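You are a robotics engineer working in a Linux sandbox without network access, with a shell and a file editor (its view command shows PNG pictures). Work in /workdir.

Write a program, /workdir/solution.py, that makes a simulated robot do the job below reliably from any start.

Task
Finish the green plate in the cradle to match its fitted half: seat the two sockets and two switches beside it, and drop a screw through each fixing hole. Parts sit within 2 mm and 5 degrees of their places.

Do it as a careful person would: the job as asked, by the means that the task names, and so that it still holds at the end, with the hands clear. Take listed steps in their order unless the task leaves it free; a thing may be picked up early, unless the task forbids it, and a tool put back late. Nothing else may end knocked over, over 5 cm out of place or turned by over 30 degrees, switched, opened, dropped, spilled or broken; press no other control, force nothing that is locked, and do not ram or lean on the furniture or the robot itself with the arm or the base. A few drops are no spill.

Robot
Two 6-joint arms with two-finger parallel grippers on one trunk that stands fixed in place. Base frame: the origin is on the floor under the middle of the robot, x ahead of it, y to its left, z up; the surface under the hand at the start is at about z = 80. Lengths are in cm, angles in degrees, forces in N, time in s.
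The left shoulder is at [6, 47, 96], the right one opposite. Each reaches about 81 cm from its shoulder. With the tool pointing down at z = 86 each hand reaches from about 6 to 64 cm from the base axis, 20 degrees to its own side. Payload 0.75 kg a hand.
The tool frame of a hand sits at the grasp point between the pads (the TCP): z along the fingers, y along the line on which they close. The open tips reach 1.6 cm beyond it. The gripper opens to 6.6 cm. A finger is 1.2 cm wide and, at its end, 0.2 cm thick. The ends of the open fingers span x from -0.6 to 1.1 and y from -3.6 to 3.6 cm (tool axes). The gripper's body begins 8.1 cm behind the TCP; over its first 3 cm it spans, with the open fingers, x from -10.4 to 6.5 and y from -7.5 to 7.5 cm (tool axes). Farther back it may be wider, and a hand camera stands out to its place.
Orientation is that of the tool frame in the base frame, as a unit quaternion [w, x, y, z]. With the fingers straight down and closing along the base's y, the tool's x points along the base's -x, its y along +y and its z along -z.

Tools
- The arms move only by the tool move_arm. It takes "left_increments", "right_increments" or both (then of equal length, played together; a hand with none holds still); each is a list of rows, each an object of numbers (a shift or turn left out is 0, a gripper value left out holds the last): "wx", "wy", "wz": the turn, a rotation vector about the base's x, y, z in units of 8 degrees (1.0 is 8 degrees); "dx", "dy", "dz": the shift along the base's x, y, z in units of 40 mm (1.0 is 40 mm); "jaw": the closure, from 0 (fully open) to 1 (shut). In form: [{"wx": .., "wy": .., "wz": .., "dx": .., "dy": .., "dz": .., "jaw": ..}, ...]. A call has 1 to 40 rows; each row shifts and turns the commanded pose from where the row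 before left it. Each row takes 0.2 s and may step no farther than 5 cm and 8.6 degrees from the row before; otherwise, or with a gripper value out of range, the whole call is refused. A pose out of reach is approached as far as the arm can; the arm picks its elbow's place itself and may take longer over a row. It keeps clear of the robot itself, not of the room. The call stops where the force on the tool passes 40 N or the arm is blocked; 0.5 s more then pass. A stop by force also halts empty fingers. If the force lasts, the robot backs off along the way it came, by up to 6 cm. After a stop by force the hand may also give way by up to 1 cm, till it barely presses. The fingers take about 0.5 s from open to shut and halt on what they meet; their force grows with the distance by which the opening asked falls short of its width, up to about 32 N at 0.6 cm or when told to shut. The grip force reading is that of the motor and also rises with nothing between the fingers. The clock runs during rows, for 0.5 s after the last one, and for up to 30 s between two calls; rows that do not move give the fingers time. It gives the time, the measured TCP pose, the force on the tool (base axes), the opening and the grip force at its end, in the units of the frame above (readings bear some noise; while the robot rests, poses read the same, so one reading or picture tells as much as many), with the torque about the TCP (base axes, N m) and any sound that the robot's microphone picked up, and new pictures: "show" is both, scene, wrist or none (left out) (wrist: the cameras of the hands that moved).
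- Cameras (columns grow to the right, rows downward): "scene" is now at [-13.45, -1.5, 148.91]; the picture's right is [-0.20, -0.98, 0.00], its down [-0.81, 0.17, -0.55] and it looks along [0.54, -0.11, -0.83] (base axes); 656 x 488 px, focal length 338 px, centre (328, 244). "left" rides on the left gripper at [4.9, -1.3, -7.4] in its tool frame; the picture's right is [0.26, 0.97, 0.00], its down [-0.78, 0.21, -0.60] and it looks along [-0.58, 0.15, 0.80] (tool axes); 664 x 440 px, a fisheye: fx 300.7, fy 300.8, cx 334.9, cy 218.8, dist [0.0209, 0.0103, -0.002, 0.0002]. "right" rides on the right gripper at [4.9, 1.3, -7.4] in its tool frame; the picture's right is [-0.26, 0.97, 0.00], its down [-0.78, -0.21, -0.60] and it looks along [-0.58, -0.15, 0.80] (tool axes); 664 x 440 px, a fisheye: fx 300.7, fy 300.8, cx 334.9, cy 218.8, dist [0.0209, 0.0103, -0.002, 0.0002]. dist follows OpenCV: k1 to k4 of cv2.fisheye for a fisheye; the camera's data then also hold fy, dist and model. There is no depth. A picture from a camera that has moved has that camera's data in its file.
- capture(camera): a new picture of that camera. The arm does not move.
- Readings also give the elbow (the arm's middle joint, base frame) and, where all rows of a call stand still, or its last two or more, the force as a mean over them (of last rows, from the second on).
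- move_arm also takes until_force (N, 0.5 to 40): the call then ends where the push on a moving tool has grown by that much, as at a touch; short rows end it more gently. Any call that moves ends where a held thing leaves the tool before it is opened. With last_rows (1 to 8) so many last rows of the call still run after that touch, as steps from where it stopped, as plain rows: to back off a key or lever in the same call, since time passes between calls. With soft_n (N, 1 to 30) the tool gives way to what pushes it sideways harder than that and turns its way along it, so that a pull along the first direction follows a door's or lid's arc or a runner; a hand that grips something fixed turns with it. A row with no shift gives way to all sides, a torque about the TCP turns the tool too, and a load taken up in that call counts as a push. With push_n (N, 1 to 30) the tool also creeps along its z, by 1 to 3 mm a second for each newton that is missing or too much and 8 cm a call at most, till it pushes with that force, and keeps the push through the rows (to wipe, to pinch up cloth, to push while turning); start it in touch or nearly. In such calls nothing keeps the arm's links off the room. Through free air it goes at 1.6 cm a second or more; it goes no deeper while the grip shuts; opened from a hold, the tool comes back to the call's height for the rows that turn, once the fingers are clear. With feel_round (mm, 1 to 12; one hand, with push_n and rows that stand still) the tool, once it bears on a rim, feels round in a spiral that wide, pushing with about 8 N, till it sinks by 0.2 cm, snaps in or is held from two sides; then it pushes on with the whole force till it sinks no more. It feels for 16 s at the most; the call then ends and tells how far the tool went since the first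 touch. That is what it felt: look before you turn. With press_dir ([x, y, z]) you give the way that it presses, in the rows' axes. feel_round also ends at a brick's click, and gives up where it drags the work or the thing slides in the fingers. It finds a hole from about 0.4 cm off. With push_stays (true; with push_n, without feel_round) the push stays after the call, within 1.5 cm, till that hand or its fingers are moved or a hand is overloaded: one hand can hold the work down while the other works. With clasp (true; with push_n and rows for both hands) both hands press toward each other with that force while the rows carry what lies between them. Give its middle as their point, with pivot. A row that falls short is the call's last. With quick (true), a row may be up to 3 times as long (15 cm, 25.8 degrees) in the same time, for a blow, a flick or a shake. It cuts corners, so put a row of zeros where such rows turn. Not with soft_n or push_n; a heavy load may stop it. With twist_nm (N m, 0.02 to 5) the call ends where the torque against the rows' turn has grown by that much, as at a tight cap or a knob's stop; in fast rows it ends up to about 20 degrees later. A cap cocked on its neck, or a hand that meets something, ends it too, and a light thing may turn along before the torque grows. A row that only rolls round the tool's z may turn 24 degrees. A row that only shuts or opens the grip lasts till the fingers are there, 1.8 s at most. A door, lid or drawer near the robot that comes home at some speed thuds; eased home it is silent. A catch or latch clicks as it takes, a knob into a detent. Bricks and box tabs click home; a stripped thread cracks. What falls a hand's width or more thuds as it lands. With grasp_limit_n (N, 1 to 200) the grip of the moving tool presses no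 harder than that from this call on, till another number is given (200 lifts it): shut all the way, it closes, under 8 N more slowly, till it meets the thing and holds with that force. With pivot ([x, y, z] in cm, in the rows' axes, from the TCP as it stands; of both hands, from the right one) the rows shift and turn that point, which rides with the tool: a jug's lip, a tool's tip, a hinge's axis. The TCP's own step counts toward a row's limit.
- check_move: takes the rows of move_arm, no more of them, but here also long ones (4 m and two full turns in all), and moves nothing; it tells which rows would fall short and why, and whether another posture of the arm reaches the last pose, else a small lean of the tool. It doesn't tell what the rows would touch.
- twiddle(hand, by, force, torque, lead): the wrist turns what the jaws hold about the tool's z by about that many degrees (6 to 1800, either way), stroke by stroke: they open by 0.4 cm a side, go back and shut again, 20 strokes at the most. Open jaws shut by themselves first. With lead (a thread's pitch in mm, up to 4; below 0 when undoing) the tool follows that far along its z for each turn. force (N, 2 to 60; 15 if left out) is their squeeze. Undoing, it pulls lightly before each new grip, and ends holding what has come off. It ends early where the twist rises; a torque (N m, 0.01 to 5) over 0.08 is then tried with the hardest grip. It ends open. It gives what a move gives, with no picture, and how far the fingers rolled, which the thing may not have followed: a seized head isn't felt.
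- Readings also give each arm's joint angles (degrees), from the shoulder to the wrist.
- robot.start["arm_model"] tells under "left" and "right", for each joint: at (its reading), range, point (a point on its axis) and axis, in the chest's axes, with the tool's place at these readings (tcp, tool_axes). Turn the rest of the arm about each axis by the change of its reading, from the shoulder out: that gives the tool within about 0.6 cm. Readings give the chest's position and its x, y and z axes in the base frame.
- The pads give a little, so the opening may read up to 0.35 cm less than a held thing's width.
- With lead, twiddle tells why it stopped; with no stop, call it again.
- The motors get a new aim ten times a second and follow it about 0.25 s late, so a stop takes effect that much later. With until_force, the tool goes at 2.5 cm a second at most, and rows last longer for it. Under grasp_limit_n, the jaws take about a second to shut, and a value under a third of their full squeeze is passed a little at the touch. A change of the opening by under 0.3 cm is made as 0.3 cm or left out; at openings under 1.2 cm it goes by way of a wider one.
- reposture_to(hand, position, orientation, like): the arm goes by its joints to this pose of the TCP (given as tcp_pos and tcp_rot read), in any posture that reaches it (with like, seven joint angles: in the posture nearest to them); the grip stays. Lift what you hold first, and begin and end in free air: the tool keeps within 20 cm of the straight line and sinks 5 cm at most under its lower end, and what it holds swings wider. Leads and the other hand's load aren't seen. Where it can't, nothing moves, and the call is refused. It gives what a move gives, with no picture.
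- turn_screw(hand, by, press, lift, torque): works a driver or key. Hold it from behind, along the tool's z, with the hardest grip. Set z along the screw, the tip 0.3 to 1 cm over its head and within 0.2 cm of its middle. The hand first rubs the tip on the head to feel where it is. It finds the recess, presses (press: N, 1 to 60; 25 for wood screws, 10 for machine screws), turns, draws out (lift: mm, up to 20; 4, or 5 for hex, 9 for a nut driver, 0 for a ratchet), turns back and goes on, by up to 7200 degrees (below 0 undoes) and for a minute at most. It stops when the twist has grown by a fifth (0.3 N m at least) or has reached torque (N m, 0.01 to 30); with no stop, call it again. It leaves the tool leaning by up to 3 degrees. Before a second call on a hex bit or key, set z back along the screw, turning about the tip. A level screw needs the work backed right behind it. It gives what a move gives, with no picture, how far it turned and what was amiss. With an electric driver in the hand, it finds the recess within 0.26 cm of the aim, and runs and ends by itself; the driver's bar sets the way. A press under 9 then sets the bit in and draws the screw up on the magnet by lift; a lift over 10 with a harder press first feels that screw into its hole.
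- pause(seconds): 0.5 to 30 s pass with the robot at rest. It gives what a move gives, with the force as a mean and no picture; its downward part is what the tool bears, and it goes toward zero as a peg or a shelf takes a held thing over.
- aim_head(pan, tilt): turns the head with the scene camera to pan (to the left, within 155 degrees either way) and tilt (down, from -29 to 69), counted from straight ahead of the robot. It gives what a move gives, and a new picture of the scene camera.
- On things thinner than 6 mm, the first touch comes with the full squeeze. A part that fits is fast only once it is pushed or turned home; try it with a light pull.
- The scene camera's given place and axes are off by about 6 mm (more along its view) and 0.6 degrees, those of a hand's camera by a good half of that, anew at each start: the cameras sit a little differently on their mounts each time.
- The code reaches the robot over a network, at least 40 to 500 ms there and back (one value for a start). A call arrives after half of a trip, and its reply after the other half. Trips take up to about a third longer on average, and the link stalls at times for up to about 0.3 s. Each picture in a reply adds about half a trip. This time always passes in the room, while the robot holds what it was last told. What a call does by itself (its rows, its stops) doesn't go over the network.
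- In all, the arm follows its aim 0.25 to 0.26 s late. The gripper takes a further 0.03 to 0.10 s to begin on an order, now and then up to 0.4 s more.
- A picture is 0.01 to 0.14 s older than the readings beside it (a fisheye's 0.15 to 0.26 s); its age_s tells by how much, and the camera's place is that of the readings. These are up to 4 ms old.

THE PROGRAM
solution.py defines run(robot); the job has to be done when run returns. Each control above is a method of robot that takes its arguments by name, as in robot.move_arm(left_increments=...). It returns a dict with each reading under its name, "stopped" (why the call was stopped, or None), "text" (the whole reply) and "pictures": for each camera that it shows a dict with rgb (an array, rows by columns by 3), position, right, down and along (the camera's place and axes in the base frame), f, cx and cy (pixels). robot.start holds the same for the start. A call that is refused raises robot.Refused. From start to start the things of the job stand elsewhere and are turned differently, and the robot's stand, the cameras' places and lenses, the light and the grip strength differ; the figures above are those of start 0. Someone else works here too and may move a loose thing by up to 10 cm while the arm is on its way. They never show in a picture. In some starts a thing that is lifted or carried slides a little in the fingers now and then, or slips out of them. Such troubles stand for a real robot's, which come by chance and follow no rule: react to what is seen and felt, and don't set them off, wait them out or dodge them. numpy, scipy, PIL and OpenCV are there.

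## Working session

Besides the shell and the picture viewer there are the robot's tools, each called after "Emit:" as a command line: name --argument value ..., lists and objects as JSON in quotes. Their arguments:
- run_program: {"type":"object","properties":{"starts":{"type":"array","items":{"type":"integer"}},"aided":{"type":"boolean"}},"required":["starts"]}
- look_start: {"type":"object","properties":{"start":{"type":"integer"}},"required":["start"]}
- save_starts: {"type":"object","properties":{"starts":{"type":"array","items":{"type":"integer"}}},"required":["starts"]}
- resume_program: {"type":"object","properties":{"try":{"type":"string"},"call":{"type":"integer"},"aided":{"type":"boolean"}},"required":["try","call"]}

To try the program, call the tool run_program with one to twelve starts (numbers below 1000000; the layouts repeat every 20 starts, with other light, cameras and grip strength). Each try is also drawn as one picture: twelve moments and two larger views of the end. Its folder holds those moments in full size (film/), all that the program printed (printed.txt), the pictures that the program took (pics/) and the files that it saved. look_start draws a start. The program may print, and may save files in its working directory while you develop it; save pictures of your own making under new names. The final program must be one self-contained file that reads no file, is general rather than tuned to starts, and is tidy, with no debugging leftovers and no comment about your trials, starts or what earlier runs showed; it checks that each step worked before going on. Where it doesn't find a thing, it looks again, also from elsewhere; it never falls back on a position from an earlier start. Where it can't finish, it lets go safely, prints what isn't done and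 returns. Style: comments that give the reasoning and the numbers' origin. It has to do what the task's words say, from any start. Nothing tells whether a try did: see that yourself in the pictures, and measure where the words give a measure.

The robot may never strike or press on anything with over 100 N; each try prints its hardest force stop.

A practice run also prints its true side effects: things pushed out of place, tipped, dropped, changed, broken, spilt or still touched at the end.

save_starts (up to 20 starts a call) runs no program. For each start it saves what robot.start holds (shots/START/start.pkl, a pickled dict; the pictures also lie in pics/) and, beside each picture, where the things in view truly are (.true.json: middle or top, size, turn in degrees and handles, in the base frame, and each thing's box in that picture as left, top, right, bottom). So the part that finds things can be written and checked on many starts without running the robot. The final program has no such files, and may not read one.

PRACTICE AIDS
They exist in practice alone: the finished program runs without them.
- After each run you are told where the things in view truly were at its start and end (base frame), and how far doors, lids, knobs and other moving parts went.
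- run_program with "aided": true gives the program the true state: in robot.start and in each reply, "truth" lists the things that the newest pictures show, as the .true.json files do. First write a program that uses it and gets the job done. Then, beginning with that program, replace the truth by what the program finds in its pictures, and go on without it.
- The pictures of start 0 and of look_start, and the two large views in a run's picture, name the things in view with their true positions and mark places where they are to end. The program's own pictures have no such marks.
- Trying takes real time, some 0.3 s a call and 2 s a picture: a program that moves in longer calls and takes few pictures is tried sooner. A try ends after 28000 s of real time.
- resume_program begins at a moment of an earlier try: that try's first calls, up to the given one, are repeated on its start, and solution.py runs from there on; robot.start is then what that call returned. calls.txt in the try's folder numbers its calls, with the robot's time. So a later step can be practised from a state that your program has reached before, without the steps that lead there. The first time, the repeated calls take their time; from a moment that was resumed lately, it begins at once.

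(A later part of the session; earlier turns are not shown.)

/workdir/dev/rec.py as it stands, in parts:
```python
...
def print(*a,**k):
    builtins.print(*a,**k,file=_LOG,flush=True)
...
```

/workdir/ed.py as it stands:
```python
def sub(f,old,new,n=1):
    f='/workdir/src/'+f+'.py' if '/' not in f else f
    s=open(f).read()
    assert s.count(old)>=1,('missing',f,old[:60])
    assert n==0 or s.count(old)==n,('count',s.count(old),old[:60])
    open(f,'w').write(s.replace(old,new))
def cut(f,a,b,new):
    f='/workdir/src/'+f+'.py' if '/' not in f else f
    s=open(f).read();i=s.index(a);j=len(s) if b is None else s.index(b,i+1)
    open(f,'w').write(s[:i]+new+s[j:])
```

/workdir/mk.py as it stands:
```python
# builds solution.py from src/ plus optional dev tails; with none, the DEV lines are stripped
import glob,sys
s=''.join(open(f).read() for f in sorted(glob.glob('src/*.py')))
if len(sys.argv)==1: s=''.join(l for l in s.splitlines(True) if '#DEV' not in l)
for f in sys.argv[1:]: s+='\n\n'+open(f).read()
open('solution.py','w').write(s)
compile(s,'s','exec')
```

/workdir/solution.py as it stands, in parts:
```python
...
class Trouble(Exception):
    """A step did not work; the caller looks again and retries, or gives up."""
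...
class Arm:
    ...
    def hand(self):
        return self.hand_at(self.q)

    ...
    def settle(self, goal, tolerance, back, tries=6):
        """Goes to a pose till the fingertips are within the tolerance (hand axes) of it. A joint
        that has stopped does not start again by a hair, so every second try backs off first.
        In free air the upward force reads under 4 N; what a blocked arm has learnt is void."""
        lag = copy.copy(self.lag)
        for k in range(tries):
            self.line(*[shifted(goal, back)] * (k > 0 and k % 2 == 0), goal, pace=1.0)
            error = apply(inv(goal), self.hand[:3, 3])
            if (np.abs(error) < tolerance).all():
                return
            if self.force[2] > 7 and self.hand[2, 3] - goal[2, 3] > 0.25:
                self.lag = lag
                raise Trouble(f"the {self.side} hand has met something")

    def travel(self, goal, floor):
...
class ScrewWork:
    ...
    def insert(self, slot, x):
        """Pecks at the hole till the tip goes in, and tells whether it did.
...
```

```bash
cd /workdir && grep -v "  state\|look " runs/064_start1001/log.txt | awk '/===== 31[0-9]/{p=1} p' | cut -c1-160 | head -130
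```

```text
===== 313 0 3
grasp [ 32.01 -38.73  81.7 ] False cost 151 1.6 1 axis [0.5  0.   0.87] room 0.09
  seen 0.8 [0.   0.04 0.  ]
   settle 0 [ 0.11 -0.14  0.04] -2.2
   settle 1 [-0.12 -0.05  0.01] -1.6
   settle 2 [-0.   -0.09 -0.02] -2.5
   settle 0 [-0.31  0.12 -0.19] 9.9
Trying again: the right hand has met something.
===== 320 0 3
inspect 326 [(0.78, 0, [32.0, -38.8, 81.7])]
===== 326 0 3
grasp [ 23.74 -46.09  81.65] False cost 45 1.6 1 axis [-0.17  0.    0.98] room 6.34
  seen 0.94 [-0.02 -0.02  0.  ]
   settle 0 [-0.08 -0.07 -0.02] 1.3
   settle 0 [ 0.04 -0.06  0.01] 0.2
  gripped 0.43 [ 0.06  0.06 -0.56]
  straighten from -10 tilt 32 at [ 0.   7.  -0.3] 30
   settle 0 [-0.06 -0.12 -0.  ] 2.7
  held 344 [ 0.03  0.   -0.58] slant 14.0 lean 1.5 score 315 tip moved [-0.2   0.04  0.04]
  hole [ 0.01 -0.11 -0.  ] 0.79
   settle 0 [-0.23 -0.07 -0.12] -1.2
   settle 1 [-0.05 -0.08 -0.  ] 0.4
   settle 2 [ 0.22 -0.02  0.03] -2.8
   settle 3 [ 0.12 -0.05  0.03] -2.0
  peck 351 [-0.06  0.05 -0.29]
    on [ 0.07  0.17 -0.57]
    on [ 0.06  0.11 -0.83]
===== 357 0 2
grasp [ 32.01 -38.76  81.7 ] False cost 231 1.6 1 axis [0.5  0.   0.87] room 0.09
  seen 0.82 [0.   0.04 0.  ]
   settle 0 [ 0.01 -0.06 -0.04] -1.4
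   settle 0 [-0.16  0.05 -0.2 ] 5.9
   settle 1 [-0.15  0.03 -0.18] 10.4
   settle 2 [-0.16  0.06 -0.17] 16.1
   settle 3 [-0.17  0.07 -0.14] 20.0
  gripped 0.43 [ 0.25 -0.39 -0.16]
  straighten from 30 tilt 50 at [ 0.  -6.7  0.6] 56
   settle 0 [ 0.08 -0.06  0.12] -2.8
  held 377 [ 0.4   0.   -0.08] slant 16.0 lean -3.5 score 315 tip moved [ 0.04 -0.1   0.11]
  hole [0.03 0.04 0.  ] 0.99
   settle 0 [-0.13  0.    0.02] -0.6
   settle 1 [-0.22 -0.05 -0.08] -1.8
   settle 2 [-0.1  -0.03  0.03] 0.1
   settle 3 [-0.04 -0.03  0.03] -2.0
  peck 384 [-0.08 -0.07 -0.22]
    on [ 0.08  0.02 -0.52]
    on [ 0.01  0.06 -0.76]
===== 390 0 1
inspect 396 [(0.8, 1, [39.2, -45.4, 80.3])]
grasp [ 39.2  -45.36  80.28] True cost 69 1.6 1 axis [-1.   -0.   -0.09] room 0.59
  seen 0.79 [0.06 0.06 0.  ]
   settle 0 [-0.11 -0.09 -0.02] -0.2
   settle 0 [0.16 0.02 0.13] -1.3
   settle 1 [0.05 0.05 0.01] -1.7
  gripped 0.46 [0.16 0.14 0.16]
Trying again: the right arm stopped in row 3 (right hand): the held thing left the tool.
===== 407 0 1
inspect 413 [(0.81, 1, [39.3, -45.4, 80.3])]
===== 413 0 1
grasp [ 39.27 -45.36  80.28] True cost 117 3.0 4 axis [-0.83  0.53  0.18] room 0.93
  seen 0.8 [0.06 0.03 0.  ]
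   settle 0 [-0.02 -0.03 -0.04] -0.9
   settle 0 [ 0.13 -0.02  0.04] -2.1
   settle 1 [-0.13 -0.01 -0.06] -0.6
   settle 2 [0.04 0.09 0.05] -1.8
===== 424 0 1
inspect 430 [(0.75, 1, [38.9, -43.7, 80.3])]
===== 430 0 1
grasp [ 38.93 -43.72  80.28] True cost 37 1.6 1 axis [-1.    0.    0.09] room 0.56
  seen 0.76 [ 0.09 -0.04  0.  ]
   settle 0 [-0.   -0.11 -0.02] -0.6
   settle 0 [0.07 0.02 0.03] -1.8
  gripped 0.46 [ 0.32  0.04 -0.15]
Trying again: there is no free side of the block to turn the screw against.
===== 443 0 1
inspect 449 [(0.81, 1, [44.2, -49.9, 80.3])]
===== 449 0 1
grasp [ 44.17 -49.89  80.28] True cost 32 1.6 1 axis [-1.    0.    0.09] room 5.79
  seen 0.81 [ 0.12 -0.03  0.  ]
   settle 0 [-0.05  0.01  0.01] -1.9
   settle 0 [-0.17 -0.07 -0.05] -1.6
   settle 1 [-0.1  -0.08 -0.03] -1.8
  gripped 0.46 [ 0.09  0.12 -0.17]
  straighten from -85 tilt 40 at [0.  6.6 0.2] 12
   settle 0 [0.05 0.03 0.04] -2.1
  held 469 [ 0.21  0.   -0.11] slant 15.0 lean 0.0 score 321 tip moved [-0.02  0.    0.11]
  hole [-0.    0.06 -0.  ] 0.94
   settle 0 [ 0.07 -0.06  0.04] -1.0
  peck 473 [ 0.01  0.09 -0.2 ]
    on [ 0.06 -0.13 -0.5 ]
    on [-0.04 -0.13 -0.86]
All four parts are seated, with a screw in each fixing hole.
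plate [(np.float32(0.8), array([ 38.174, -14.889]))]
screw socket -2.33 2.3 [np.float64(-0.25), np.float64(-0.25)]
screw socket -2.33 -2.3 [np.float64(-0.25), np.float64(-0.25), np.float64(-0.25)]
screw switch -5.85 2.3 [np.float64(-0.25), np.float64(-0.25)]
screw switch -5.85 -2.3 [np.float64(-0.25), np.float64(-0.25), np.float64(-0.25)]
screw switch -8.11 2.3 [np.float64(-0.25), np.float64(-0.25), np.float64(-0.25)]
screw switch -8.11 -2.3 [np.float64(-0.25), np.float64(-0.25), np.float64(-0.25)]
screw socket -11.63 2.3 [np.float64(-0.25), np.float64(-0.25), np.float64(-0.25)]
screw socket -11.63 -2.3 [np.float64(-0.25), np.float64(-0.25), np.float64(-0.25)]
cpu 90 MB 454
```

```bash
cd /workdir && python3 - <<'EOF'
import glob,re,numpy as np
for f in sorted(glob.glob('runs/0[456]*/log.txt')):
    t=open(f).read()
    F=np.array([float(x) for x in re.findall(r'settle \d \[.*?\] (\S+)',t)])
    if len(F): print(f[5:-8],len(F),np.percentile(F,[1,50,95]).round(1),np.sort(F)[-4:])
EOF
grep -v "  state\|look " runs/064_start507/log.txt | awk '/===== 3[0-9][0-9]/{p=1} p' | cut -c1-160 | head -120
```

```text
040_start158 20 [-4.7 -1.4  0.8] [0.6 0.7 0.8 1.2]
042_start158 9 [-1.4 -0.7  0.7] [-0.3  0.1  0.3  0.9]
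043_start138 9 [-1.3  0.7  2.4] [1.  1.8 2.3 2.4]
044_start158 15 [-4.9 -1.3  0.4] [-0.7  0.   0.2  1. ]
045_start138 10 [-1.4  0.1  1.4] [0.3 0.7 1.3 1.4]
046_start144 115 [-4.8 -1.   1. ] [1.6 1.8 2.6 2.9]
047_start161 114 [-4.4 -1.2  3.4] [ 7.8  8.5  8.7 10.3]
047_start163 24 [-2.4 -0.6  0.7] [0.4 0.6 0.7 0.9]
047_start164 103 [-3.7 -0.9  0.9] [1.1 1.2 1.8 1.8]
047_start167 69 [-4.1 -1.5  0.4] [0.5 0.6 0.8 1.4]
047_start169 118 [-3.6 -1.1  1.4] [2.  2.4 2.6 3.4]
047_start171 109 [-3.4 -1.1  1.5] [1.8 1.9 2.1 3. ]
047_start174 101 [-3.  -0.9  0.5] [0.7 0.8 1.4 1.5]
047_start178 103 [-3.7 -0.9  0.8] [0.9 0.9 1.  1.4]
049_start163 13 [-2.8 -1.1 -0.3] [-0.6 -0.5 -0.4 -0.2]
050_start167 51 [-4.2 -1.3 -0.1] [-0.1 -0.1  0.1  0.7]
051_start169 42 [-3.1 -1.  -0.1] [-0.3 -0.1  0.7  0.7]
052_start180 98 [-4.7 -1.1  0.5] [0.7 0.9 0.9 1.8]
052_start182 112 [-3.1 -0.7  1.1] [1.9 2.  2.2 2.2]
052_start183 97 [-2.9 -1.1  1. ] [1.3 1.3 1.8 2.5]
052_start185 93 [-4.5 -0.8  1. ] [1.1 1.1 1.4 1.5]
052_start186 108 [-3.9 -1.2  0.3] [0.6 0.8 0.9 1. ]
052_start188 109 [-2.7 -1.   0.9] [1.3 1.4 1.8 2. ]
052_start192 98 [-3.3 -1.1  0.7] [1.  1.3 1.8 2.5]
052_start193 91 [-3.6 -0.8  1.1] [1.3 1.4 1.4 2. ]
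053_start184 118 [-3.2 -0.9  0.6] [1.1 1.2 3.3 3.9]
053_start194 114 [-2.7 -1.   0.5] [0.9 0.9 2.  2.6]
053_start195 83 [-4.3 -1.1  0.5] [0.5 0.8 0.9 3.5]
053_start196 84 [-4.3 -1.2  0.3] [0.8 0.9 0.9 1.3]
053_start197 109 [-3.6 -1.1  0.6] [0.8 1.7 2.7 2.7]
053_start198 115 [-3.1 -1.1  0.5] [0.9 1.3 1.4 1.9]
053_start199 25 [-2.9 -1.  -0.1] [-0.4 -0.3  0.   0.7]
054_start197 107 [-4.5 -1.   0.5] [0.9 2.1 2.4 2.7]
054_start199 98 [-3.9 -1.2  0.3] [0.6 0.9 1.4 1.8]
054_start281 113 [-2.9 -1.   6.2] [ 8.1  8.6 10.9 11.4]
054_start282 80 [-3.6 -0.4  1.2] [1.8 2.1 2.1 2.2]
054_start283 82 [-2.8 -1.   0.9] [1.1 1.2 1.2 1.4]
054_start284 110 [-4.2 -0.9  0.5] [1.1 1.8 1.9 2.8]
054_start285 97 [-4.7 -0.9  0.4] [0.8 1.  1.3 1.4]
054_start286 77 [-4.8 -1.3 -0.1] [-0.1  0.4  0.7  0.7]
057_start1001 103 [-4.1 -1.   0.5] [ 4.6  6.1  8.6 10. ]
057_start1002 104 [-3.9 -0.8  0.8] [1.2 1.7 1.8 3.3]
057_start1009 100 [-2.5 -0.7  1.7] [2.2 2.3 3.2 3.5]
057_start1011 82 [-4.  -1.   1.4] [1.6 1.7 1.9 2.2]
057_start1013 100 [-4.3 -1.2  1.3] [1.5 1.5 1.7 3.3]
057_start404 100 [-3.7 -0.9  0.7] [1.1 1.1 1.4 1.8]
057_start405 89 [-3.3 -0.9  0.5] [0.5 0.5 0.7 0.8]
059_start1011 60 [-4.1 -0.6  0.7] [0.7 0.7 0.8 1. ]
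060_start1011 91 [-3.2 -0.1  2. ] [2.7 2.7 2.8 3.6]
061_start1011 65 [-4.  -0.5  1. ] [1.  1.3 1.3 1.5]
062_start1011 76 [-3.3 -0.7  1.2] [1.3 1.6 1.8 2. ]
063_start1013 197 [-4.1 -1.1  0.7] [1.5 1.9 2.  2.2]
064_start1001 105 [-2.8 -1.   2.7] [ 9.9 10.4 16.1 20. ]
064_start1002 75 [-2.9 -0.9  0.8] [0.8 1.6 1.9 5.7]
064_start1009 78 [-3.5 -1.2  1.2] [1.2 1.2 1.3 2.6]
064_start1022 66 [-3.5 -1.   0.6] [0.6 0.6 1.  1.3]
064_start501 73 [-3.3 -0.9  1.2] [1.3 1.6 2.1 8.2]
064_start503 79 [-2.5 -1.1  0.7] [0.9 1.4 1.5 1.7]
064_start506 76 [-3.2 -0.9  0.6] [0.7 0.7 1.  3.1]
064_start507 127 [-3.4 -1.   0.7] [1.1 1.1 1.2 1.5]
===== 305 0 5
grasp [ 31.42 -57.66  81.7 ] False cost 2 1.6 1 axis [0.34 0.   0.94] room 4.35
  seen 0.91 [0.04 0.   0.  ]
   settle 0 [-0.04 -0.16  0.06] -1.1
   settle 1 [0.18 0.06 0.02] -4.2
   settle 2 [-0.02  0.07 -0.02] -1.1
   settle 0 [-0.05  0.06  0.01] -0.5
  gripped 0.43 [ 0.14 -0.04 -0.56]
  held 319 [ 0.24  0.   -0.51] slant 15.9 lean -3.5 score 300 tip moved [-0.02 -0.1   0.08]
  hole [-0.02 -0.04 -0.  ] 0.93
   settle 0 [-0.1  -0.09 -0.14] -0.7
   settle 1 [-0.05 -0.11 -0.05] -2.8
   settle 2 [ 0.02 -0.03  0.03] -0.8
  peck 325 [ 0.19 -0.01 -0.25]
    on [ 0.18  0.03 -0.57]
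    on [ 0.14  0.09 -0.87]
===== 331 0 4
grasp [ 39.93 -69.82  81.7 ] False cost 0 1.6 1 axis [0.34 0.   0.94] room 4.24
  seen 0.95 [ 0.02 -0.02  0.  ]
   settle 0 [-0.13 -0.07 -0.  ] -1.5
   settle 1 [ 0.04 -0.14  0.05] -1.7
   settle 2 [ 0.05 -0.13  0.03] -0.5
   settle 3 [-0.22  0.02 -0.07] -0.1
   settle 4 [ 0.14 -0.22 -0.05] -1.1
   settle 5 [ 0.02 -0.08  0.06] -1.9
   settle 0 [-0.21 -0.04  0.  ] -0.3
   settle 1 [-0.27 -0.03 -0.02] -1.1
   settle 2 [ 0.1  -0.19 -0.03] -1.3
   settle 3 [-0.14 -0.11  0.05] -0.6
  gripped 0.42 [ 0.3   0.11 -0.61]
  held 351 [ 0.36  0.   -0.58] slant 18.6 lean 1.5 score 301 tip moved [-0.    0.04  0.05]
  hole [-0.01 -0.04 -0.  ] 0.95
   settle 0 [-0.25 -0.04 -0.18] 0.9
   settle 1 [ 0.1  -0.03  0.  ] -1.9
   settle 2 [ 0.09  0.19 -0.02] -1.0
   settle 3 [-0.12  0.01 -0.01] -0.2
  peck 358 [0.2  0.06 0.03]
   settle 0 [-0.08  0.1  -0.08] -1.7
   settle 1 [-0.17  0.01 -0.05] -0.1
   settle 2 [ 0.2  -0.03  0.18] -2.8
   settle 3 [-0.07  0.04 -0.02] -1.7
  peck 364 [-0.08  0.08 -0.2 ]
    on [-0.09  0.05 -0.51]
    on [-0.    0.07 -0.92]
===== 370 0 3
grasp [ 39.96 -62.78  81.7 ] False cost 60 1.6 1 axis [0.34 0.   0.94] room 0.32
  seen 0.82 [-0.02 -0.02  0.  ]
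   settle 0 [ 0.04 -0.13  0.02] -0.3
   settle 1 [-0.03  0.04  0.01] -1.2
   settle 0 [ 0.04 -0.04  0.1 ] -2.7
   settle 1 [-0.05 -0.04 -0.01] -1.9
  gripped 0.42 [ 0.15 -0.   -0.29]
  held 384 [ 0.3   0.   -0.21] slant 16.1 lean -3.5 score 272 tip moved [ 0.04 -0.1   0.11]
  hole [ 0.   -0.03 -0.  ] 0.95
   settle 0 [-0.02  0.   -0.01] -1.4
  peck 388 [ 0.19 -0.06 -0.1 ]
    on [ 0.14  0.03 -0.18]
   settle 0 [ 0.05 -0.    0.  ] -1.3
  peck 392 [-0.12  0.17 -0.11]
    on [ 0.19  0.12 -0.21]
  held 400 [ 0.3   0.   -0.21] slant 29.1 lean -2.0 score 331 tip moved [ 0.36  0.04 -0.15]
  straighten from 29 tilt 50 at [-0.   6.7  0.6] 58
   settle 0 [0.11 0.21 0.05] -2.9
  held 411 [ 0.33  0.   -0.2 ] slant 27.0 lean -1.5 score 300 tip moved [ 0.22 -0.04 -0.07]
  hole [-0.11 -0.04 -0.  ] 0.93
   settle 0 [-0.01  0.04  0.02] -2.1
  peck 415 [ 0.05  0.01 -0.21]
    on [ 0.18  0.03 -0.52]
    on [ 0.01 -0.07 -0.95]
Trying again: a screw is not down in its hole.
===== 421 0 3
inspect 427 []
===== 433 0 2
grasp [ 31.93 -48.65  81.65] False cost 2 1.6 1 axis [0.34 0.   0.94] room 3.74
  seen 0.96 [ 0.04 -0.04  0.  ]
   settle 0 [ 0.09 -0.07  0.03] -2.3
   settle 0 [-0.01 -0.11  0.05] 1.1
   settle 1 [ 0.05 -0.07  0.01] -2.5
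  gripped 0.42 [ 0.05  0.19 -0.55]
  held 446 [ 0.05  0.   -0.55] slant 19.7 lean 1.5 score 308 tip moved [-0.    0.04 -0.  ]
  hole [-0.06 -0.01 -0.  ] 0.99
   settle 0 [ 0.11 -0.2   0.06] -1.5
   settle 1 [-0.16 -0.03  0.01] -0.1
   settle 2 [0.19 0.02 0.19] -1.7
   settle 3 [-0.07 -0.12  0.03] -1.0
  peck 453 [ 0.09 -0.03 -0.2 ]
    on [ 0.13 -0.04 -0.42]
    on [ 0.08  0.13 -0.62]
    on [ 0.09  0.06 -0.83]
===== 460 0 1
inspect 466 [(0.78, 1, [37.6, -45.3, 80.3])]
grasp [ 37.56 -45.33  80.28] True cost 208 3.0 10 axis [ 0.77 -0.63 -0.07] room 0.24
  seen 0.76 [ 0.12 -0.    0.  ]
   settle 0 [-0.04 -0.08  0.07] 0.3
   settle 0 [0.03 0.05 0.07] -1.2
===== 483 0 1
inspect 489 [(0.76, 1, [37.2, -49.5, 80.3])]
===== 489 0 1
grasp [ 37.2  -49.48  80.28] True cost 79 3.0 4 axis [-0.63  0.75  0.22] room 0.67
  seen 0.78 [-0.06  0.03  0.  ]
   settle 0 [ 0.   -0.11 -0.  ] -0.7
   settle 0 [ 0.04 -0.1   0.02] -0.6
===== 498 0 1
inspect 504 [(0.8, 1, [34.6, -50.3, 80.3])]
===== 504 0 1
grasp [ 34.63 -50.25  80.28] True cost 28 1.25 1 axis [ 1.   -0.    0.09] room 0.63
  seen 0.85 [ 0.04 -0.03  0.  ]
   settle 0 [ 0.   -0.25  0.13] -1.8
   settle 1 [ 0.01  0.21 -0.07] -2.1
   settle 2 [-0.03  0.08 -0.01] -2.0
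   settle 0 [-0.04  0.04  0.01] 0.4
  gripped 0.42 [ 0.15  0.02 -0.25]
  straighten from 85 tilt 50 at [-0.   6.7  0.5] 18
   settle 0 [-0.03 -0.1  -0.11] -0.1
  held 524 [ 0.21  0.   -0.22] slant 19.0 lean 0.0 score 278 tip moved [0.03 0.   0.04]
  hole [-0.05 -0.05  0.  ] 0.95
   settle 0 [ 0.05  0.1  -0.07] -1.4
   settle 1 [-0.01  0.    0.04] -0.7
  peck 529 [-0.    0.02 -0.31]
    on [ 0.06  0.1  -0.73]
```

```bash
cd /workdir && cat > /tmp/e4.py <<'EOF'
import sys; sys.path.insert(0,'/workdir')
from ed import *
sub('h_arm','''            if (np.abs(error) < tolerance).all():
                return
            if self.force[2] > 7 and self.hand[2, 3] - goal[2, 3] > 0.25:
                self.lag = lag
                raise Trouble(f"the {self.side} hand has met something")
''','''            if self.force[2] > 7:
                self.lag = lag
                if self.hand[2, 3] - goal[2, 3] > 0.25:
                    raise Trouble(f"the {self.side} hand has met something")
                return
            if (np.abs(error) < tolerance).all():
                return
''')
sub('h_arm','''In free air the upward force reads under 4 N; what a blocked arm has learnt is void."""''','''In free air the upward force reads under 4 N; a blocked arm presses no further, and what it has learnt is void."""''')
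EOF
python3 /tmp/e4.py; python3 mk.py; python3 lint.py; cp solution.py st/final_065.py; rm -rf st/src_065; cp -r src st/src_065; md5sum solution.py; wc -l solution.py; cat endv.py; sed -n 1,20p solution.py
```

```text
attrs only stored []
long []
41df1d54bd779fa5f145dc0ff74a9eff  solution.py
2594 solution.py
"""endv.py rundir:x,y ...  -> the closing pictures and the latest picture that shows the inner socket's far hole"""
import sys,glob,cv2,numpy as np,json,os
def proj(j,p):
    d=np.array([j['right'],j['down'],j['along']])@(np.array(p)-j['position'])
    r=np.hypot(*d[:2]);t=np.arctan2(r,d[2]);rad=t*np.polyval([*j['dist'][::-1],1],t*t)
    return d[:2]/r*rad*j['f']+(j['cx'],j['cy']),np.linalg.norm(d)
rows=[]
for a in sys.argv[1:]:
    d,xy=a.split(':');x,y=map(float,xy.split(','))
    fs=sorted(glob.glob(d+'/pics/*_right.png'),key=lambda f:int(os.path.basename(f).split('_')[0]))
    row=[]
    def lab(im,f):
        im=im.copy()
        for c,t in (((0,0,0),4),((255,255,255),1)):cv2.putText(im,d.split('start')[1]+' '+os.path.basename(f).split('_')[0],(5,im.shape[0]-8),0,0.6,c,t)
        return im
    for f in fs[-2:]:
        row.append(lab(cv2.resize(cv2.imread(f)[:200,100:560],None,fx=1.4,fy=1.4,interpolation=cv2.INTER_CUBIC),f))
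    n=0
    for f in fs[::-1]:
        j=json.load(open(f[:-3]+'json'));uv,dist=proj(j,(x+2.3,y-2.33,83.3));u,v=uv.astype(int)
        if dist<17 and 70<u<594 and 40<v<370:
            im=cv2.imread(f)
            if (im[v-18:v+18,u-18:u+18].max(2)<75).mean()<0.06:
                v=max(v,70)
                row.append(lab(cv2.resize(im[v-70:v+70,u-70:u+70],None,fx=2,fy=2,interpolation=cv2.INTER_CUBIC),f));n+=1
                if n==2:break
    row+= [np.zeros((280,280,3),np.uint8)]*(2-n)
    rows.append(np.hstack(row))
cv2.imwrite('m.png',np.vstack(rows))
"""Finishes the green plate: seats two sockets and two switches, then drops a screw through each fixing hole.

The arms' readings are too rough for this work, so the hand cameras lead. The patterned table cloth is mapped
first, and each later picture of it tells where the hand truly is. Parts and screws are measured on the table
and again between the fingers. A step that fails its check raises Trouble and is begun anew from a fresh look.
"""
import copy
import itertools
from functools import cached_property

import cv2
import numpy as np
from scipy.spatial.transform import Rotation

# Lengths are in cm. A pose is a 4 x 4 matrix. "World" is the base frame as the
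# cameras see it; the arms' readings lie up to 1 cm and 6 degrees off it.
TABLE = 80.0
X, Y, Z = np.eye(3)
```

Emit:
run_program --starts '[1031,1032,1033,1034,1035,1036,1037,1038]'

```text
start 1031: the program ran to its end; ended at 1126 s after 461 calls; force stops 0; side effects: none; picture: runs/065_start1031/film.png
truly, at the start (base frame, cm): six amp socket middle [40.5, 1.6, 81.0], turned -103.0 degrees; piano switch middle [26.6, 7.3, 81.2], turned 6.0 degrees; fixing screw middle [25.0, -51.1, 80.9], turned -12.0 degrees; piano switch middle [45.6, 14.7, 81.2], turned -120.0 degrees; fixing screw middle [43.4, -41.4, 80.2], turned -62.0 degrees; six amp socket middle [25.9, -3.1, 81.0], turned 54.0 degrees; half-fitted plate middle [37.8, -20.0, 82.4], turned -90.0 degrees
truly, at the end (base frame, cm): six amp socket middle [37.8, -31.7, 82.3], turned -90.0 degrees; fixing screw middle [35.5, -22.3, 82.6], turned -96.0 degrees; piano switch middle [37.7, -25.8, 82.5], turned 90.0 degrees; piano switch middle [37.8, -28.2, 82.5], turned -90.0 degrees; fixing screw middle [35.5, -31.7, 82.6], turned -167.0 degrees; fixing screw middle [40.0, -22.3, 82.6], turned 55.0 degrees; six amp socket middle [37.8, -22.3, 82.3], turned -90.0 degrees; fixing screw middle [35.5, -25.8, 82.6], turned -174.0 degrees; fixing screw middle [35.5, -28.2, 82.6], turned -43.0 degrees; cover plate middle [56.8, -38.4, 80.1], turned 164.0 degrees; half-fitted plate middle [37.8, -20.0, 82.4], turned -90.0 degrees; cover plate middle [73.5, -43.2, 84.7], turned -127.0 degrees
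truly, parts that move: fan regulator knob turns from 0 (shut) to 240 (open) degrees: 0 at the start, 0 to 0 on the way, 0 at the end; red fan regulator board second rocker turns from -8 (shut) to 8 (open) degrees: -8 at the start, -8 to -8 on the way, -8 at the end; red fan regulator board first rocker turns from -8 (shut) to 8 (open) degrees: -8 at the start, -8 to -8 on the way, -8 at the end
Trying again: the fingers missed a screw.
Trying again: no loose screw was in view.
All four parts are seated, with a screw in each fixing hole.

start 1032: the program ran to its end; ended at 938 s after 434 calls; force stops 0; side effects: none; picture: runs/065_start1032/film.png
truly, at the start (base frame, cm): six amp socket middle [41.4, 2.5, 81.0], turned 151.0 degrees; piano switch middle [32.7, 12.2, 81.2], turned -73.0 degrees; piano switch middle [52.0, 11.8, 81.2], turned 96.0 degrees; six amp socket middle [25.5, -7.5, 81.0], turned -39.0 degrees; half-fitted plate middle [37.8, -25.0, 82.4], turned -90.0 degrees
truly, at the end (base frame, cm): six amp socket middle [37.7, -36.6, 82.3], turned -90.0 degrees; piano switch middle [37.8, -30.8, 82.5], turned -90.0 degrees; piano switch middle [37.8, -33.1, 82.5], turned 90.0 degrees; fixing screw middle [35.4, -30.9, 82.6], turned -123.0 degrees; fixing screw middle [35.5, -33.1, 82.6], turned 98.0 degrees; six amp socket middle [37.8, -27.3, 82.3], turned -90.0 degrees; fixing screw middle [35.5, -27.3, 82.6], turned -46.0 degrees; cover plate middle [56.8, -43.4, 80.1], turned 164.0 degrees; half-fitted plate middle [37.8, -25.0, 82.4], turned -90.0 degrees; cover plate middle [73.5, -48.2, 84.7], turned -127.0 degrees
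truly, parts that move: fan regulator knob turns from 0 (shut) to 240 (open) degrees: 0 at the start, 0 to 0 on the way, 0 at the end; red fan regulator board second rocker turns from -8 (shut) to 8 (open) degrees: -8 at the start, -8 to -8 on the way, -8 at the end; red fan regulator board first rocker turns from -8 (shut) to 8 (open) degrees: -8 at the start, -8 to -8 on the way, -8 at the end
Trying again: the right arm stopped in row 7 (right hand): the held thing left the tool.
All four parts are seated, with a screw in each fixing hole.

start 1033: the program ran to its end; ended at 937 s after 423 calls; force stops 0; side effects: none; picture: runs/065_start1033/film.png
truly, at the start (base frame, cm): six amp socket middle [41.4, 2.2, 81.0], turned 91.0 degrees; piano switch middle [33.6, 11.3, 81.2], turned -57.0 degrees; piano switch middle [56.9, 10.0, 81.2], turned -168.0 degrees; six amp socket middle [33.4, 2.4, 81.0], turned -38.0 degrees; half-fitted plate middle [42.8, -20.0, 82.4], turned -90.0 degrees
truly, at the end (base frame, cm): six amp socket middle [42.7, -31.6, 82.3], turned -90.0 degrees; piano switch middle [42.8, -25.8, 82.5], turned -90.0 degrees; fixing screw middle [40.5, -22.3, 82.6], turned -78.0 degrees; piano switch middle [42.8, -28.0, 82.5], turned 90.0 degrees; six amp socket middle [42.8, -22.3, 82.3], turned -90.0 degrees; cover plate middle [61.8, -38.4, 80.1], turned 164.0 degrees; half-fitted plate middle [42.8, -20.0, 82.4], turned -90.0 degrees
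truly, parts that move: fan regulator knob turns from 0 (shut) to 240 (open) degrees: 0 at the start, 0 to 0 on the way, 0 at the end; red fan regulator board second rocker turns from -8 (shut) to 8 (open) degrees: -8 at the start, -8 to -8 on the way, -8 at the end; red fan regulator board first rocker turns from -8 (shut) to 8 (open) degrees: -8 at the start, -8 to -8 on the way, -8 at the end
All four parts are seated, with a screw in each fixing hole.

start 1034: the program ran to its end; ended at 1387 s after 582 calls; force stops 0; side effects: none; picture: runs/065_start1034/film.png
truly, at the start (base frame, cm): six amp socket middle [43.9, 16.9, 81.0], turned -85.0 degrees; fixing screw middle [33.6, -22.8, 80.9], turned -18.0 degrees; fixing screw middle [30.7, -24.5, 80.9], turned 89.0 degrees; piano switch middle [31.5, 26.8, 81.2], turned -116.0 degrees; fixing screw middle [35.5, -37.9, 80.2], turned 156.0 degrees; fixing screw middle [35.5, -41.1, 80.2], turned 78.0 degrees; piano switch middle [51.3, 22.7, 81.2], turned -20.0 degrees; fixing screw middle [43.3, -35.9, 80.9], turned -139.0 degrees; fixing screw middle [42.0, -30.3, 80.9], turned -60.0 degrees; six amp socket middle [33.5, 15.8, 81.0], turned -74.0 degrees; fixing screw middle [41.0, -43.1, 80.9], turned 124.0 degrees; fixing screw middle [48.9, -34.7, 80.9], turned -130.0 degrees; two-socket carton middle [67.2, -79.0, 81.5], turned -126.0 degrees; four-switch carton middle [63.7, -83.7, 81.5], turned 54.0 degrees; two-socket carton middle [60.3, -88.5, 81.5], turned -126.0 degrees; torn carton middle [71.6, -80.7, 83.2], turned -80.0 degrees
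truly, at the end (base frame, cm): six amp socket middle [42.8, -21.6, 82.3], turned -91.0 degrees; fixing screw middle [45.1, -15.8, 82.6], turned 19.0 degrees; fixing screw middle [40.5, -18.1, 82.6], turned 116.0 degrees; piano switch middle [42.8, -15.8, 82.5], turned -90.0 degrees; fixing screw middle [40.5, -21.6, 82.6], turned -86.0 degrees; piano switch middle [42.9, -18.1, 82.5], turned -90.0 degrees; fixing screw middle [45.0, -12.3, 82.6], turned -98.0 degrees; fixing screw middle [40.5, -12.4, 82.6], turned -98.0 degrees; six amp socket middle [42.8, -12.3, 82.3], turned -90.0 degrees; fixing screw middle [40.5, -15.9, 82.6], turned -147.0 degrees; fixing screw middle [45.2, -18.1, 82.6], turned -109.0 degrees; cover plate middle [61.8, -28.4, 80.1], turned 164.0 degrees
truly, parts that move: fan regulator knob turns from 0 (shut) to 240 (open) degrees: 0 at the start, 0 to 0 on the way, 0 at the end; red fan regulator board second rocker turns from -8 (shut) to 8 (open) degrees: -8 at the start, -8 to -8 on the way, -8 at the end; red fan regulator board first rocker turns from -8 (shut) to 8 (open) degrees: -8 at the start, -8 to -8 on the way, -8 at the end
Trying again: the socket has moved.
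Trying again: a screw is not where it was seen.
Trying again: there is no free side of the block to turn the screw against.
All four parts are seated, with a screw in each fixing hole.

start 1035: the program ran to its end; ended at 1104 s after 445 calls; force stops 0; side effects: none; picture: runs/065_start1035/film.png
truly, at the start (base frame, cm): six amp socket middle [51.2, -19.2, 81.0], turned -58.0 degrees; piano switch middle [30.8, -0.2, 81.2], turned 100.0 degrees; fixing screw middle [22.3, -55.7, 80.9], turned 163.0 degrees; piano switch middle [57.4, -1.1, 81.2], turned 0.0 degrees; six amp socket middle [28.6, -15.0, 81.0], turned 174.0 degrees; half-fitted plate middle [37.8, -30.0, 82.4], turned -90.0 degrees
truly, at the end (base frame, cm): six amp socket middle [37.9, -41.6, 82.3], turned -90.0 degrees; piano switch middle [37.9, -35.9, 82.5], turned 90.0 degrees; piano switch middle [37.8, -38.1, 82.5], turned 90.0 degrees; six amp socket middle [37.9, -32.3, 82.3], turned -90.0 degrees; half-fitted plate middle [37.8, -30.0, 82.4], turned -90.0 degrees; cover plate middle [56.8, -48.4, 80.1], turned 164.0 degrees; cover plate middle [73.5, -53.2, 84.7], turned -127.0 degrees
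truly, parts that move: fan regulator knob turns from 0 (shut) to 240 (open) degrees: 0 at the start, 0 to 0 on the way, 0 at the end; red fan regulator board second rocker turns from -8 (shut) to 8 (open) degrees: -8 at the start, -8 to -8 on the way, -8 at the end; red fan regulator board first rocker turns from -8 (shut) to 8 (open) degrees: -8 at the start, -8 to -8 on the way, -8 at the end
Trying again: the right arm stopped in row 26 (right hand): the held thing left the tool.
All four parts are seated, with a screw in each fixing hole.

start 1036: the program ran to its end; ended at 955 s after 400 calls; force stops 0; side effects: none; picture: runs/065_start1036/film.png
truly, at the start (base frame, cm): six amp socket middle [33.7, 12.9, 81.0], turned 68.0 degrees; fixing screw middle [28.5, -25.0, 80.9], turned 2.0 degrees; piano switch middle [27.5, 19.8, 81.2], turned -109.0 degrees; fixing screw middle [25.6, -39.1, 80.9], turned 81.0 degrees; fixing screw middle [26.7, -47.3, 80.9], turned -38.0 degrees; piano switch middle [44.7, 22.5, 81.2], turned -49.0 degrees; fixing screw middle [36.3, -32.3, 81.7], turned -90.0 degrees; fixing screw middle [43.5, -27.9, 80.9], turned -152.0 degrees; six amp socket middle [26.5, 3.4, 81.0], turned 94.0 degrees; fixing screw middle [44.4, -30.5, 80.9], turned 175.0 degrees; fixing screw middle [40.1, -29.6, 80.9], turned -134.0 degrees; half-fitted plate middle [37.8, -10.0, 82.4], turned -90.0 degrees; cover plate middle [56.8, -28.4, 80.1], turned 164.0 degrees
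truly, at the end (base frame, cm): six amp socket middle [37.8, -21.7, 82.3], turned -90.0 degrees; fixing screw middle [40.1, -21.7, 82.6], turned 25.0 degrees; fixing screw middle [40.0, -12.4, 82.6], turned -45.0 degrees; piano switch middle [37.8, -15.9, 82.5], turned -91.0 degrees; fixing screw middle [35.4, -18.1, 82.6], turned 178.0 degrees; fixing screw middle [35.5, -21.7, 82.6], turned 78.0 degrees; piano switch middle [37.7, -18.1, 82.5], turned -90.0 degrees; fixing screw middle [35.4, -12.4, 82.6], turned -54.0 degrees; fixing screw middle [40.1, -15.9, 82.6], turned 164.0 degrees; six amp socket middle [37.7, -12.4, 82.3], turned -90.0 degrees; fixing screw middle [40.0, -18.2, 82.6], turned -167.0 degrees; fixing screw middle [35.5, -15.9, 82.6], turned -135.0 degrees; cover plate middle [56.8, -28.4, 80.1], turned 164.0 degrees
truly, parts that move: fan regulator knob turns from 0 (shut) to 240 (open) degrees: 0 at the start, 0 to 0 on the way, 0 at the end; red fan regulator board second rocker turns from -8 (shut) to 8 (open) degrees: -8 at the start, -8 to -8 on the way, -8 at the end; red fan regulator board first rocker turns from -8 (shut) to 8 (open) degrees: -8 at the start, -8 to -8 on the way, -8 at the end
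All four parts are seated, with a screw in each fixing hole.

start 1037: the program ran to its end; ended at 1033 s after 429 calls; force stops 0; side effects: none; picture: runs/065_start1037/film.png
truly, at the start (base frame, cm): six amp socket middle [42.4, 10.3, 81.0], turned -120.0 degrees; fixing screw middle [28.0, -32.9, 80.9], turned -89.0 degrees; fixing screw middle [29.6, -38.0, 80.9], turned -87.0 degrees; piano switch middle [26.8, 6.2, 81.2], turned 113.0 degrees; fixing screw middle [28.8, -42.9, 80.9], turned -42.0 degrees; fixing screw middle [23.0, -41.2, 80.9], turned -136.0 degrees; piano switch middle [59.5, 8.3, 81.2], turned 163.0 degrees; fixing screw middle [36.3, -45.1, 81.7], turned -90.0 degrees; six amp socket middle [26.5, -4.3, 81.0], turned -68.0 degrees; fixing screw middle [45.5, -48.5, 80.9], turned -116.0 degrees; fixing screw middle [40.9, -48.3, 80.9], turned 12.0 degrees; half-fitted plate middle [37.8, -20.0, 82.4], turned -90.0 degrees; cover plate middle [56.8, -38.4, 80.1], turned 164.0 degrees; upturned back box middle [75.1, -7.6, 82.3], turned -143.0 degrees
truly, at the end (base frame, cm): six amp socket middle [37.7, -31.6, 82.3], turned -90.0 degrees; fixing screw middle [35.5, -25.8, 82.6], turned -53.0 degrees; fixing screw middle [35.5, -22.4, 82.6], turned -35.0 degrees; piano switch middle [37.8, -25.8, 82.5], turned -90.0 degrees; fixing screw middle [35.5, -31.7, 82.6], turned -82.0 degrees; piano switch middle [37.8, -28.1, 82.5], turned 91.0 degrees; fixing screw middle [40.1, -22.4, 82.6], turned -15.0 degrees; six amp socket middle [37.8, -22.4, 82.3], turned -90.0 degrees; fixing screw middle [35.5, -28.1, 82.6], turned -80.0 degrees; cover plate middle [56.8, -38.4, 80.1], turned 164.0 degrees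; half-fitted plate middle [37.8, -20.0, 82.4], turned -90.0 degrees; cover plate middle [73.5, -43.2, 84.7], turned -127.0 degrees
truly, parts that move: fan regulator knob turns from 0 (shut) to 240 (open) degrees: 0 at the start, 0 to 0 on the way, 0 at the end; red fan regulator board second rocker turns from -8 (shut) to 8 (open) degrees: -8 at the start, -8 to -8 on the way, -8 at the end; red fan regulator board first rocker turns from -8 (shut) to 8 (open) degrees: -8 at the start, -8 to -8 on the way, -8 at the end
All four parts are seated, with a screw in each fixing hole.

start 1038: the program ran to its end; ended at 1232 s after 500 calls; force stops 0; side effects: none; picture: runs/065_start1038/film.png
truly, at the start (base frame, cm): six amp socket middle [51.7, 10.0, 81.0], turned -131.0 degrees; fixing screw middle [28.0, -34.3, 80.2], turned -29.0 degrees; piano switch middle [28.1, 23.3, 81.2], turned 45.0 degrees; fixing screw middle [31.1, -33.9, 80.9], turned -99.0 degrees; fixing screw middle [39.9, -51.8, 80.9], turned -161.0 degrees; piano switch middle [40.0, 21.6, 81.2], turned -106.0 degrees; fixing screw middle [43.4, -37.8, 80.9], turned 89.0 degrees; fixing screw middle [41.6, -41.2, 80.9], turned -8.0 degrees; six amp socket middle [35.9, 12.7, 81.0], turned -137.0 degrees; fixing screw middle [33.6, -42.9, 81.8], turned 162.0 degrees; fixing screw middle [42.3, -43.7, 80.9], turned 122.0 degrees; two-socket carton middle [62.2, -84.0, 81.5], turned -126.0 degrees; four-switch carton middle [58.7, -88.7, 81.5], turned 54.0 degrees; two-socket carton middle [55.2, -93.5, 81.5], turned -126.0 degrees; torn carton middle [66.6, -85.7, 83.2], turned -80.0 degrees; cover plate middle [56.8, -33.4, 80.1], turned 164.0 degrees
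truly, at the end (base frame, cm): six amp socket middle [37.7, -26.7, 82.3], turned -90.0 degrees; fixing screw middle [35.4, -26.7, 82.6], turned 106.0 degrees; fixing screw middle [40.0, -26.7, 82.6], turned -105.0 degrees; piano switch middle [37.7, -20.9, 82.5], turned 90.0 degrees; fixing screw middle [35.5, -17.4, 82.6], turned -52.0 degrees; fixing screw middle [40.0, -17.4, 82.6], turned -94.0 degrees; piano switch middle [37.7, -23.2, 82.5], turned -90.0 degrees; fixing screw middle [35.5, -20.9, 82.6], turned 116.0 degrees; fixing screw middle [40.0, -23.2, 82.6], turned 18.0 degrees; six amp socket middle [37.7, -17.4, 82.3], turned -89.0 degrees; fixing screw middle [35.4, -23.2, 82.6], turned -95.0 degrees; fixing screw middle [40.1, -20.9, 82.6], turned 151.0 degrees; cover plate middle [56.8, -33.4, 80.1], turned 164.0 degrees; half-fitted plate middle [37.8, -15.0, 82.4], turned -90.0 degrees; cover plate middle [73.5, -38.2, 84.7], turned -127.0 degrees
truly, parts that move: fan regulator knob turns from 0 (shut) to 240 (open) degrees: 0 at the start, 0 to 0 on the way, 0 at the end
Trying again: the right arm stopped in row 7 (right hand): the held thing left the tool.
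All four parts are seated, with a screw in each fixing hole.
```

```bash
cd /workdir && sed -i 's/for f in fs\[-2:\]/for f in fs[-3:-1]/' endv.py && python3 endv.py runs/065_start1031:37.8,-20 runs/065_start1032:37.8,-25 runs/065_start1033:42.8,-20 runs/065_start1034:42.8,-10 && cp m.png m_a.png && python3 endv.py runs/065_start1035:37.8,-30 runs/065_start1037:37.8,-20 && cp m.png m_b.png
```

```text
(no output)
```

View /workdir/m_a.png

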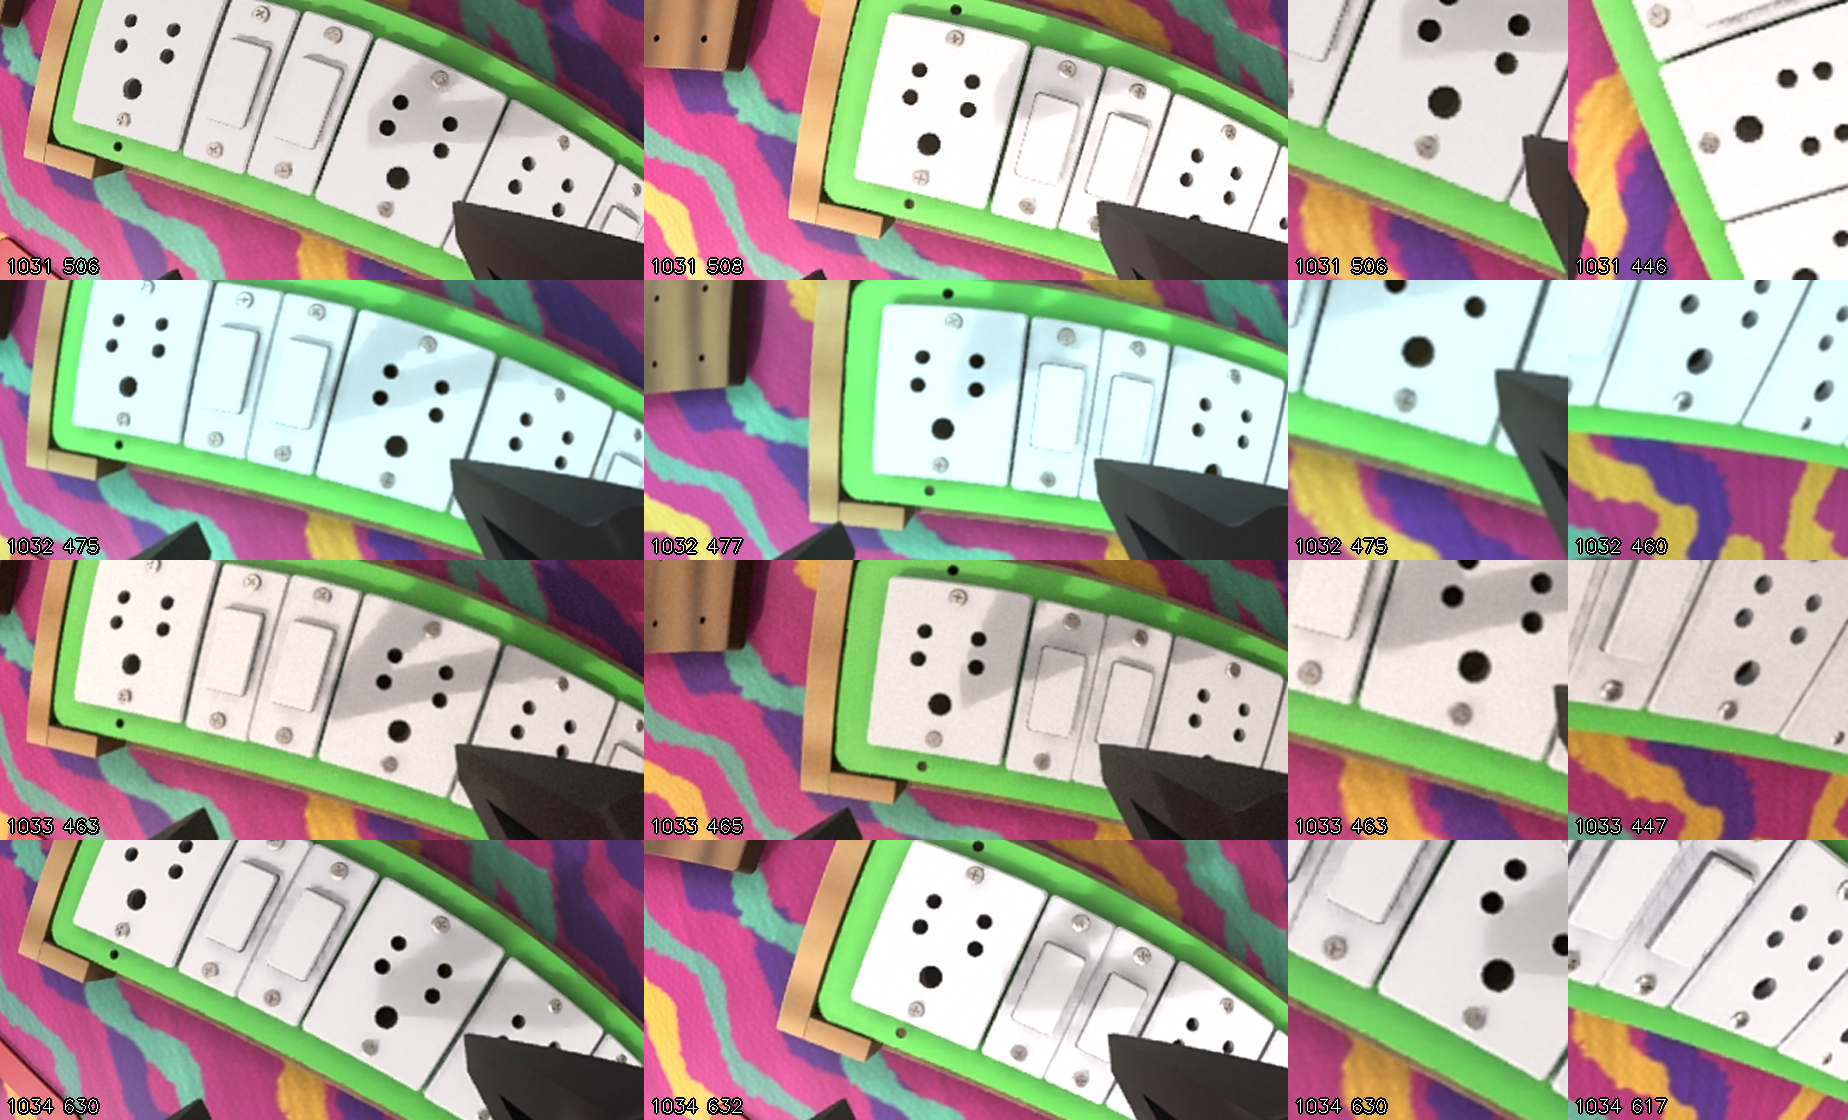

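View /workdir/m_b.png

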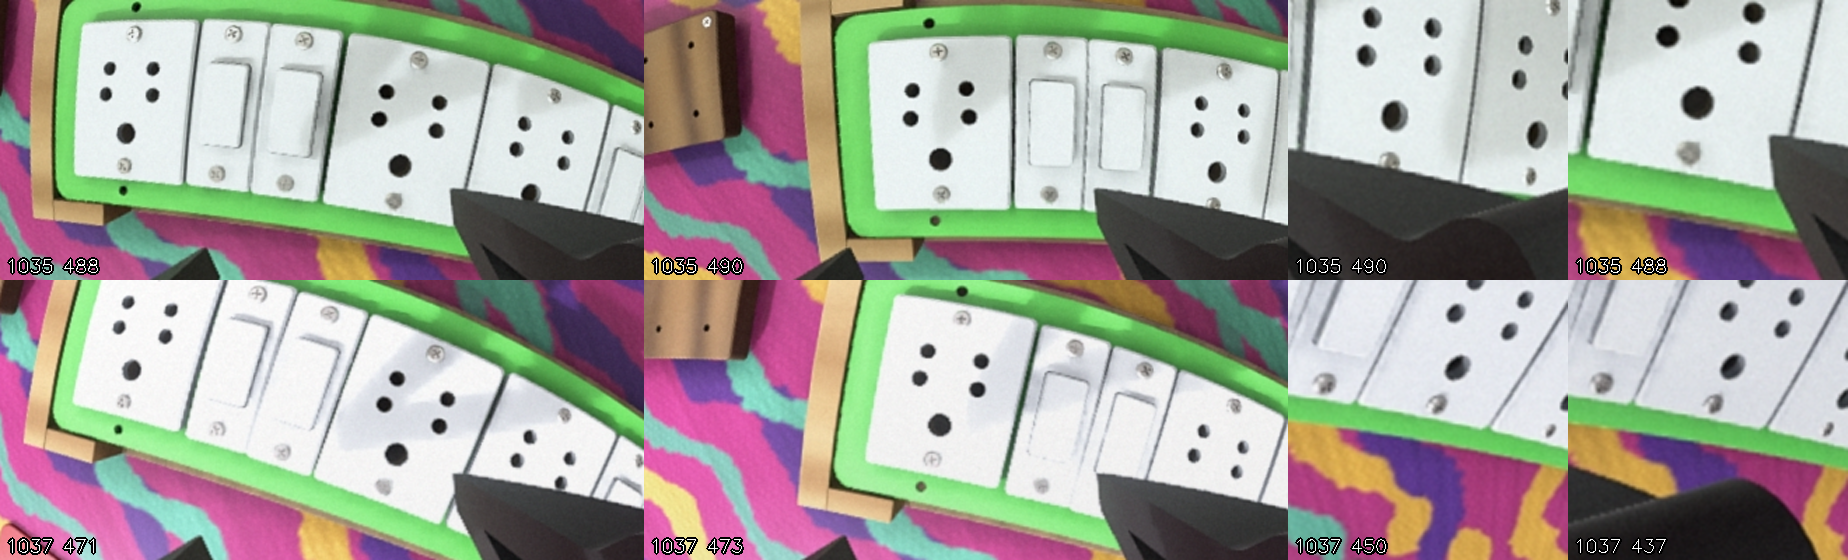

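```bash
cd /workdir && ls runs/065_start1035/pics | tail -12; python3 - <<'EOF'
import cv2,numpy as np,glob,os
fs=sorted(glob.glob('runs/065_start1035/pics/*_right.png'),key=lambda f:int(os.path.basename(f).split('_')[0]))
a=cv2.imread(fs[-1]);b=cv2.imread(fs[-3])
A=cv2.resize(a[:220,60:420],None,fx=2.6,fy=2.6,interpolation=cv2.INTER_CUBIC);B=cv2.resize(b[:220,120:480],None,fx=2.6,fy=2.6,interpolation=cv2.INTER_CUBIC)
cv2.imwrite('m.png',np.hstack([A,B]))
EOF
```

```text
473_right.json
473_right.png
475_right.json
475_right.png
486_right.json
486_right.png
488_right.json
488_right.png
490_right.json
490_right.png
492_right.json
492_right.png
```

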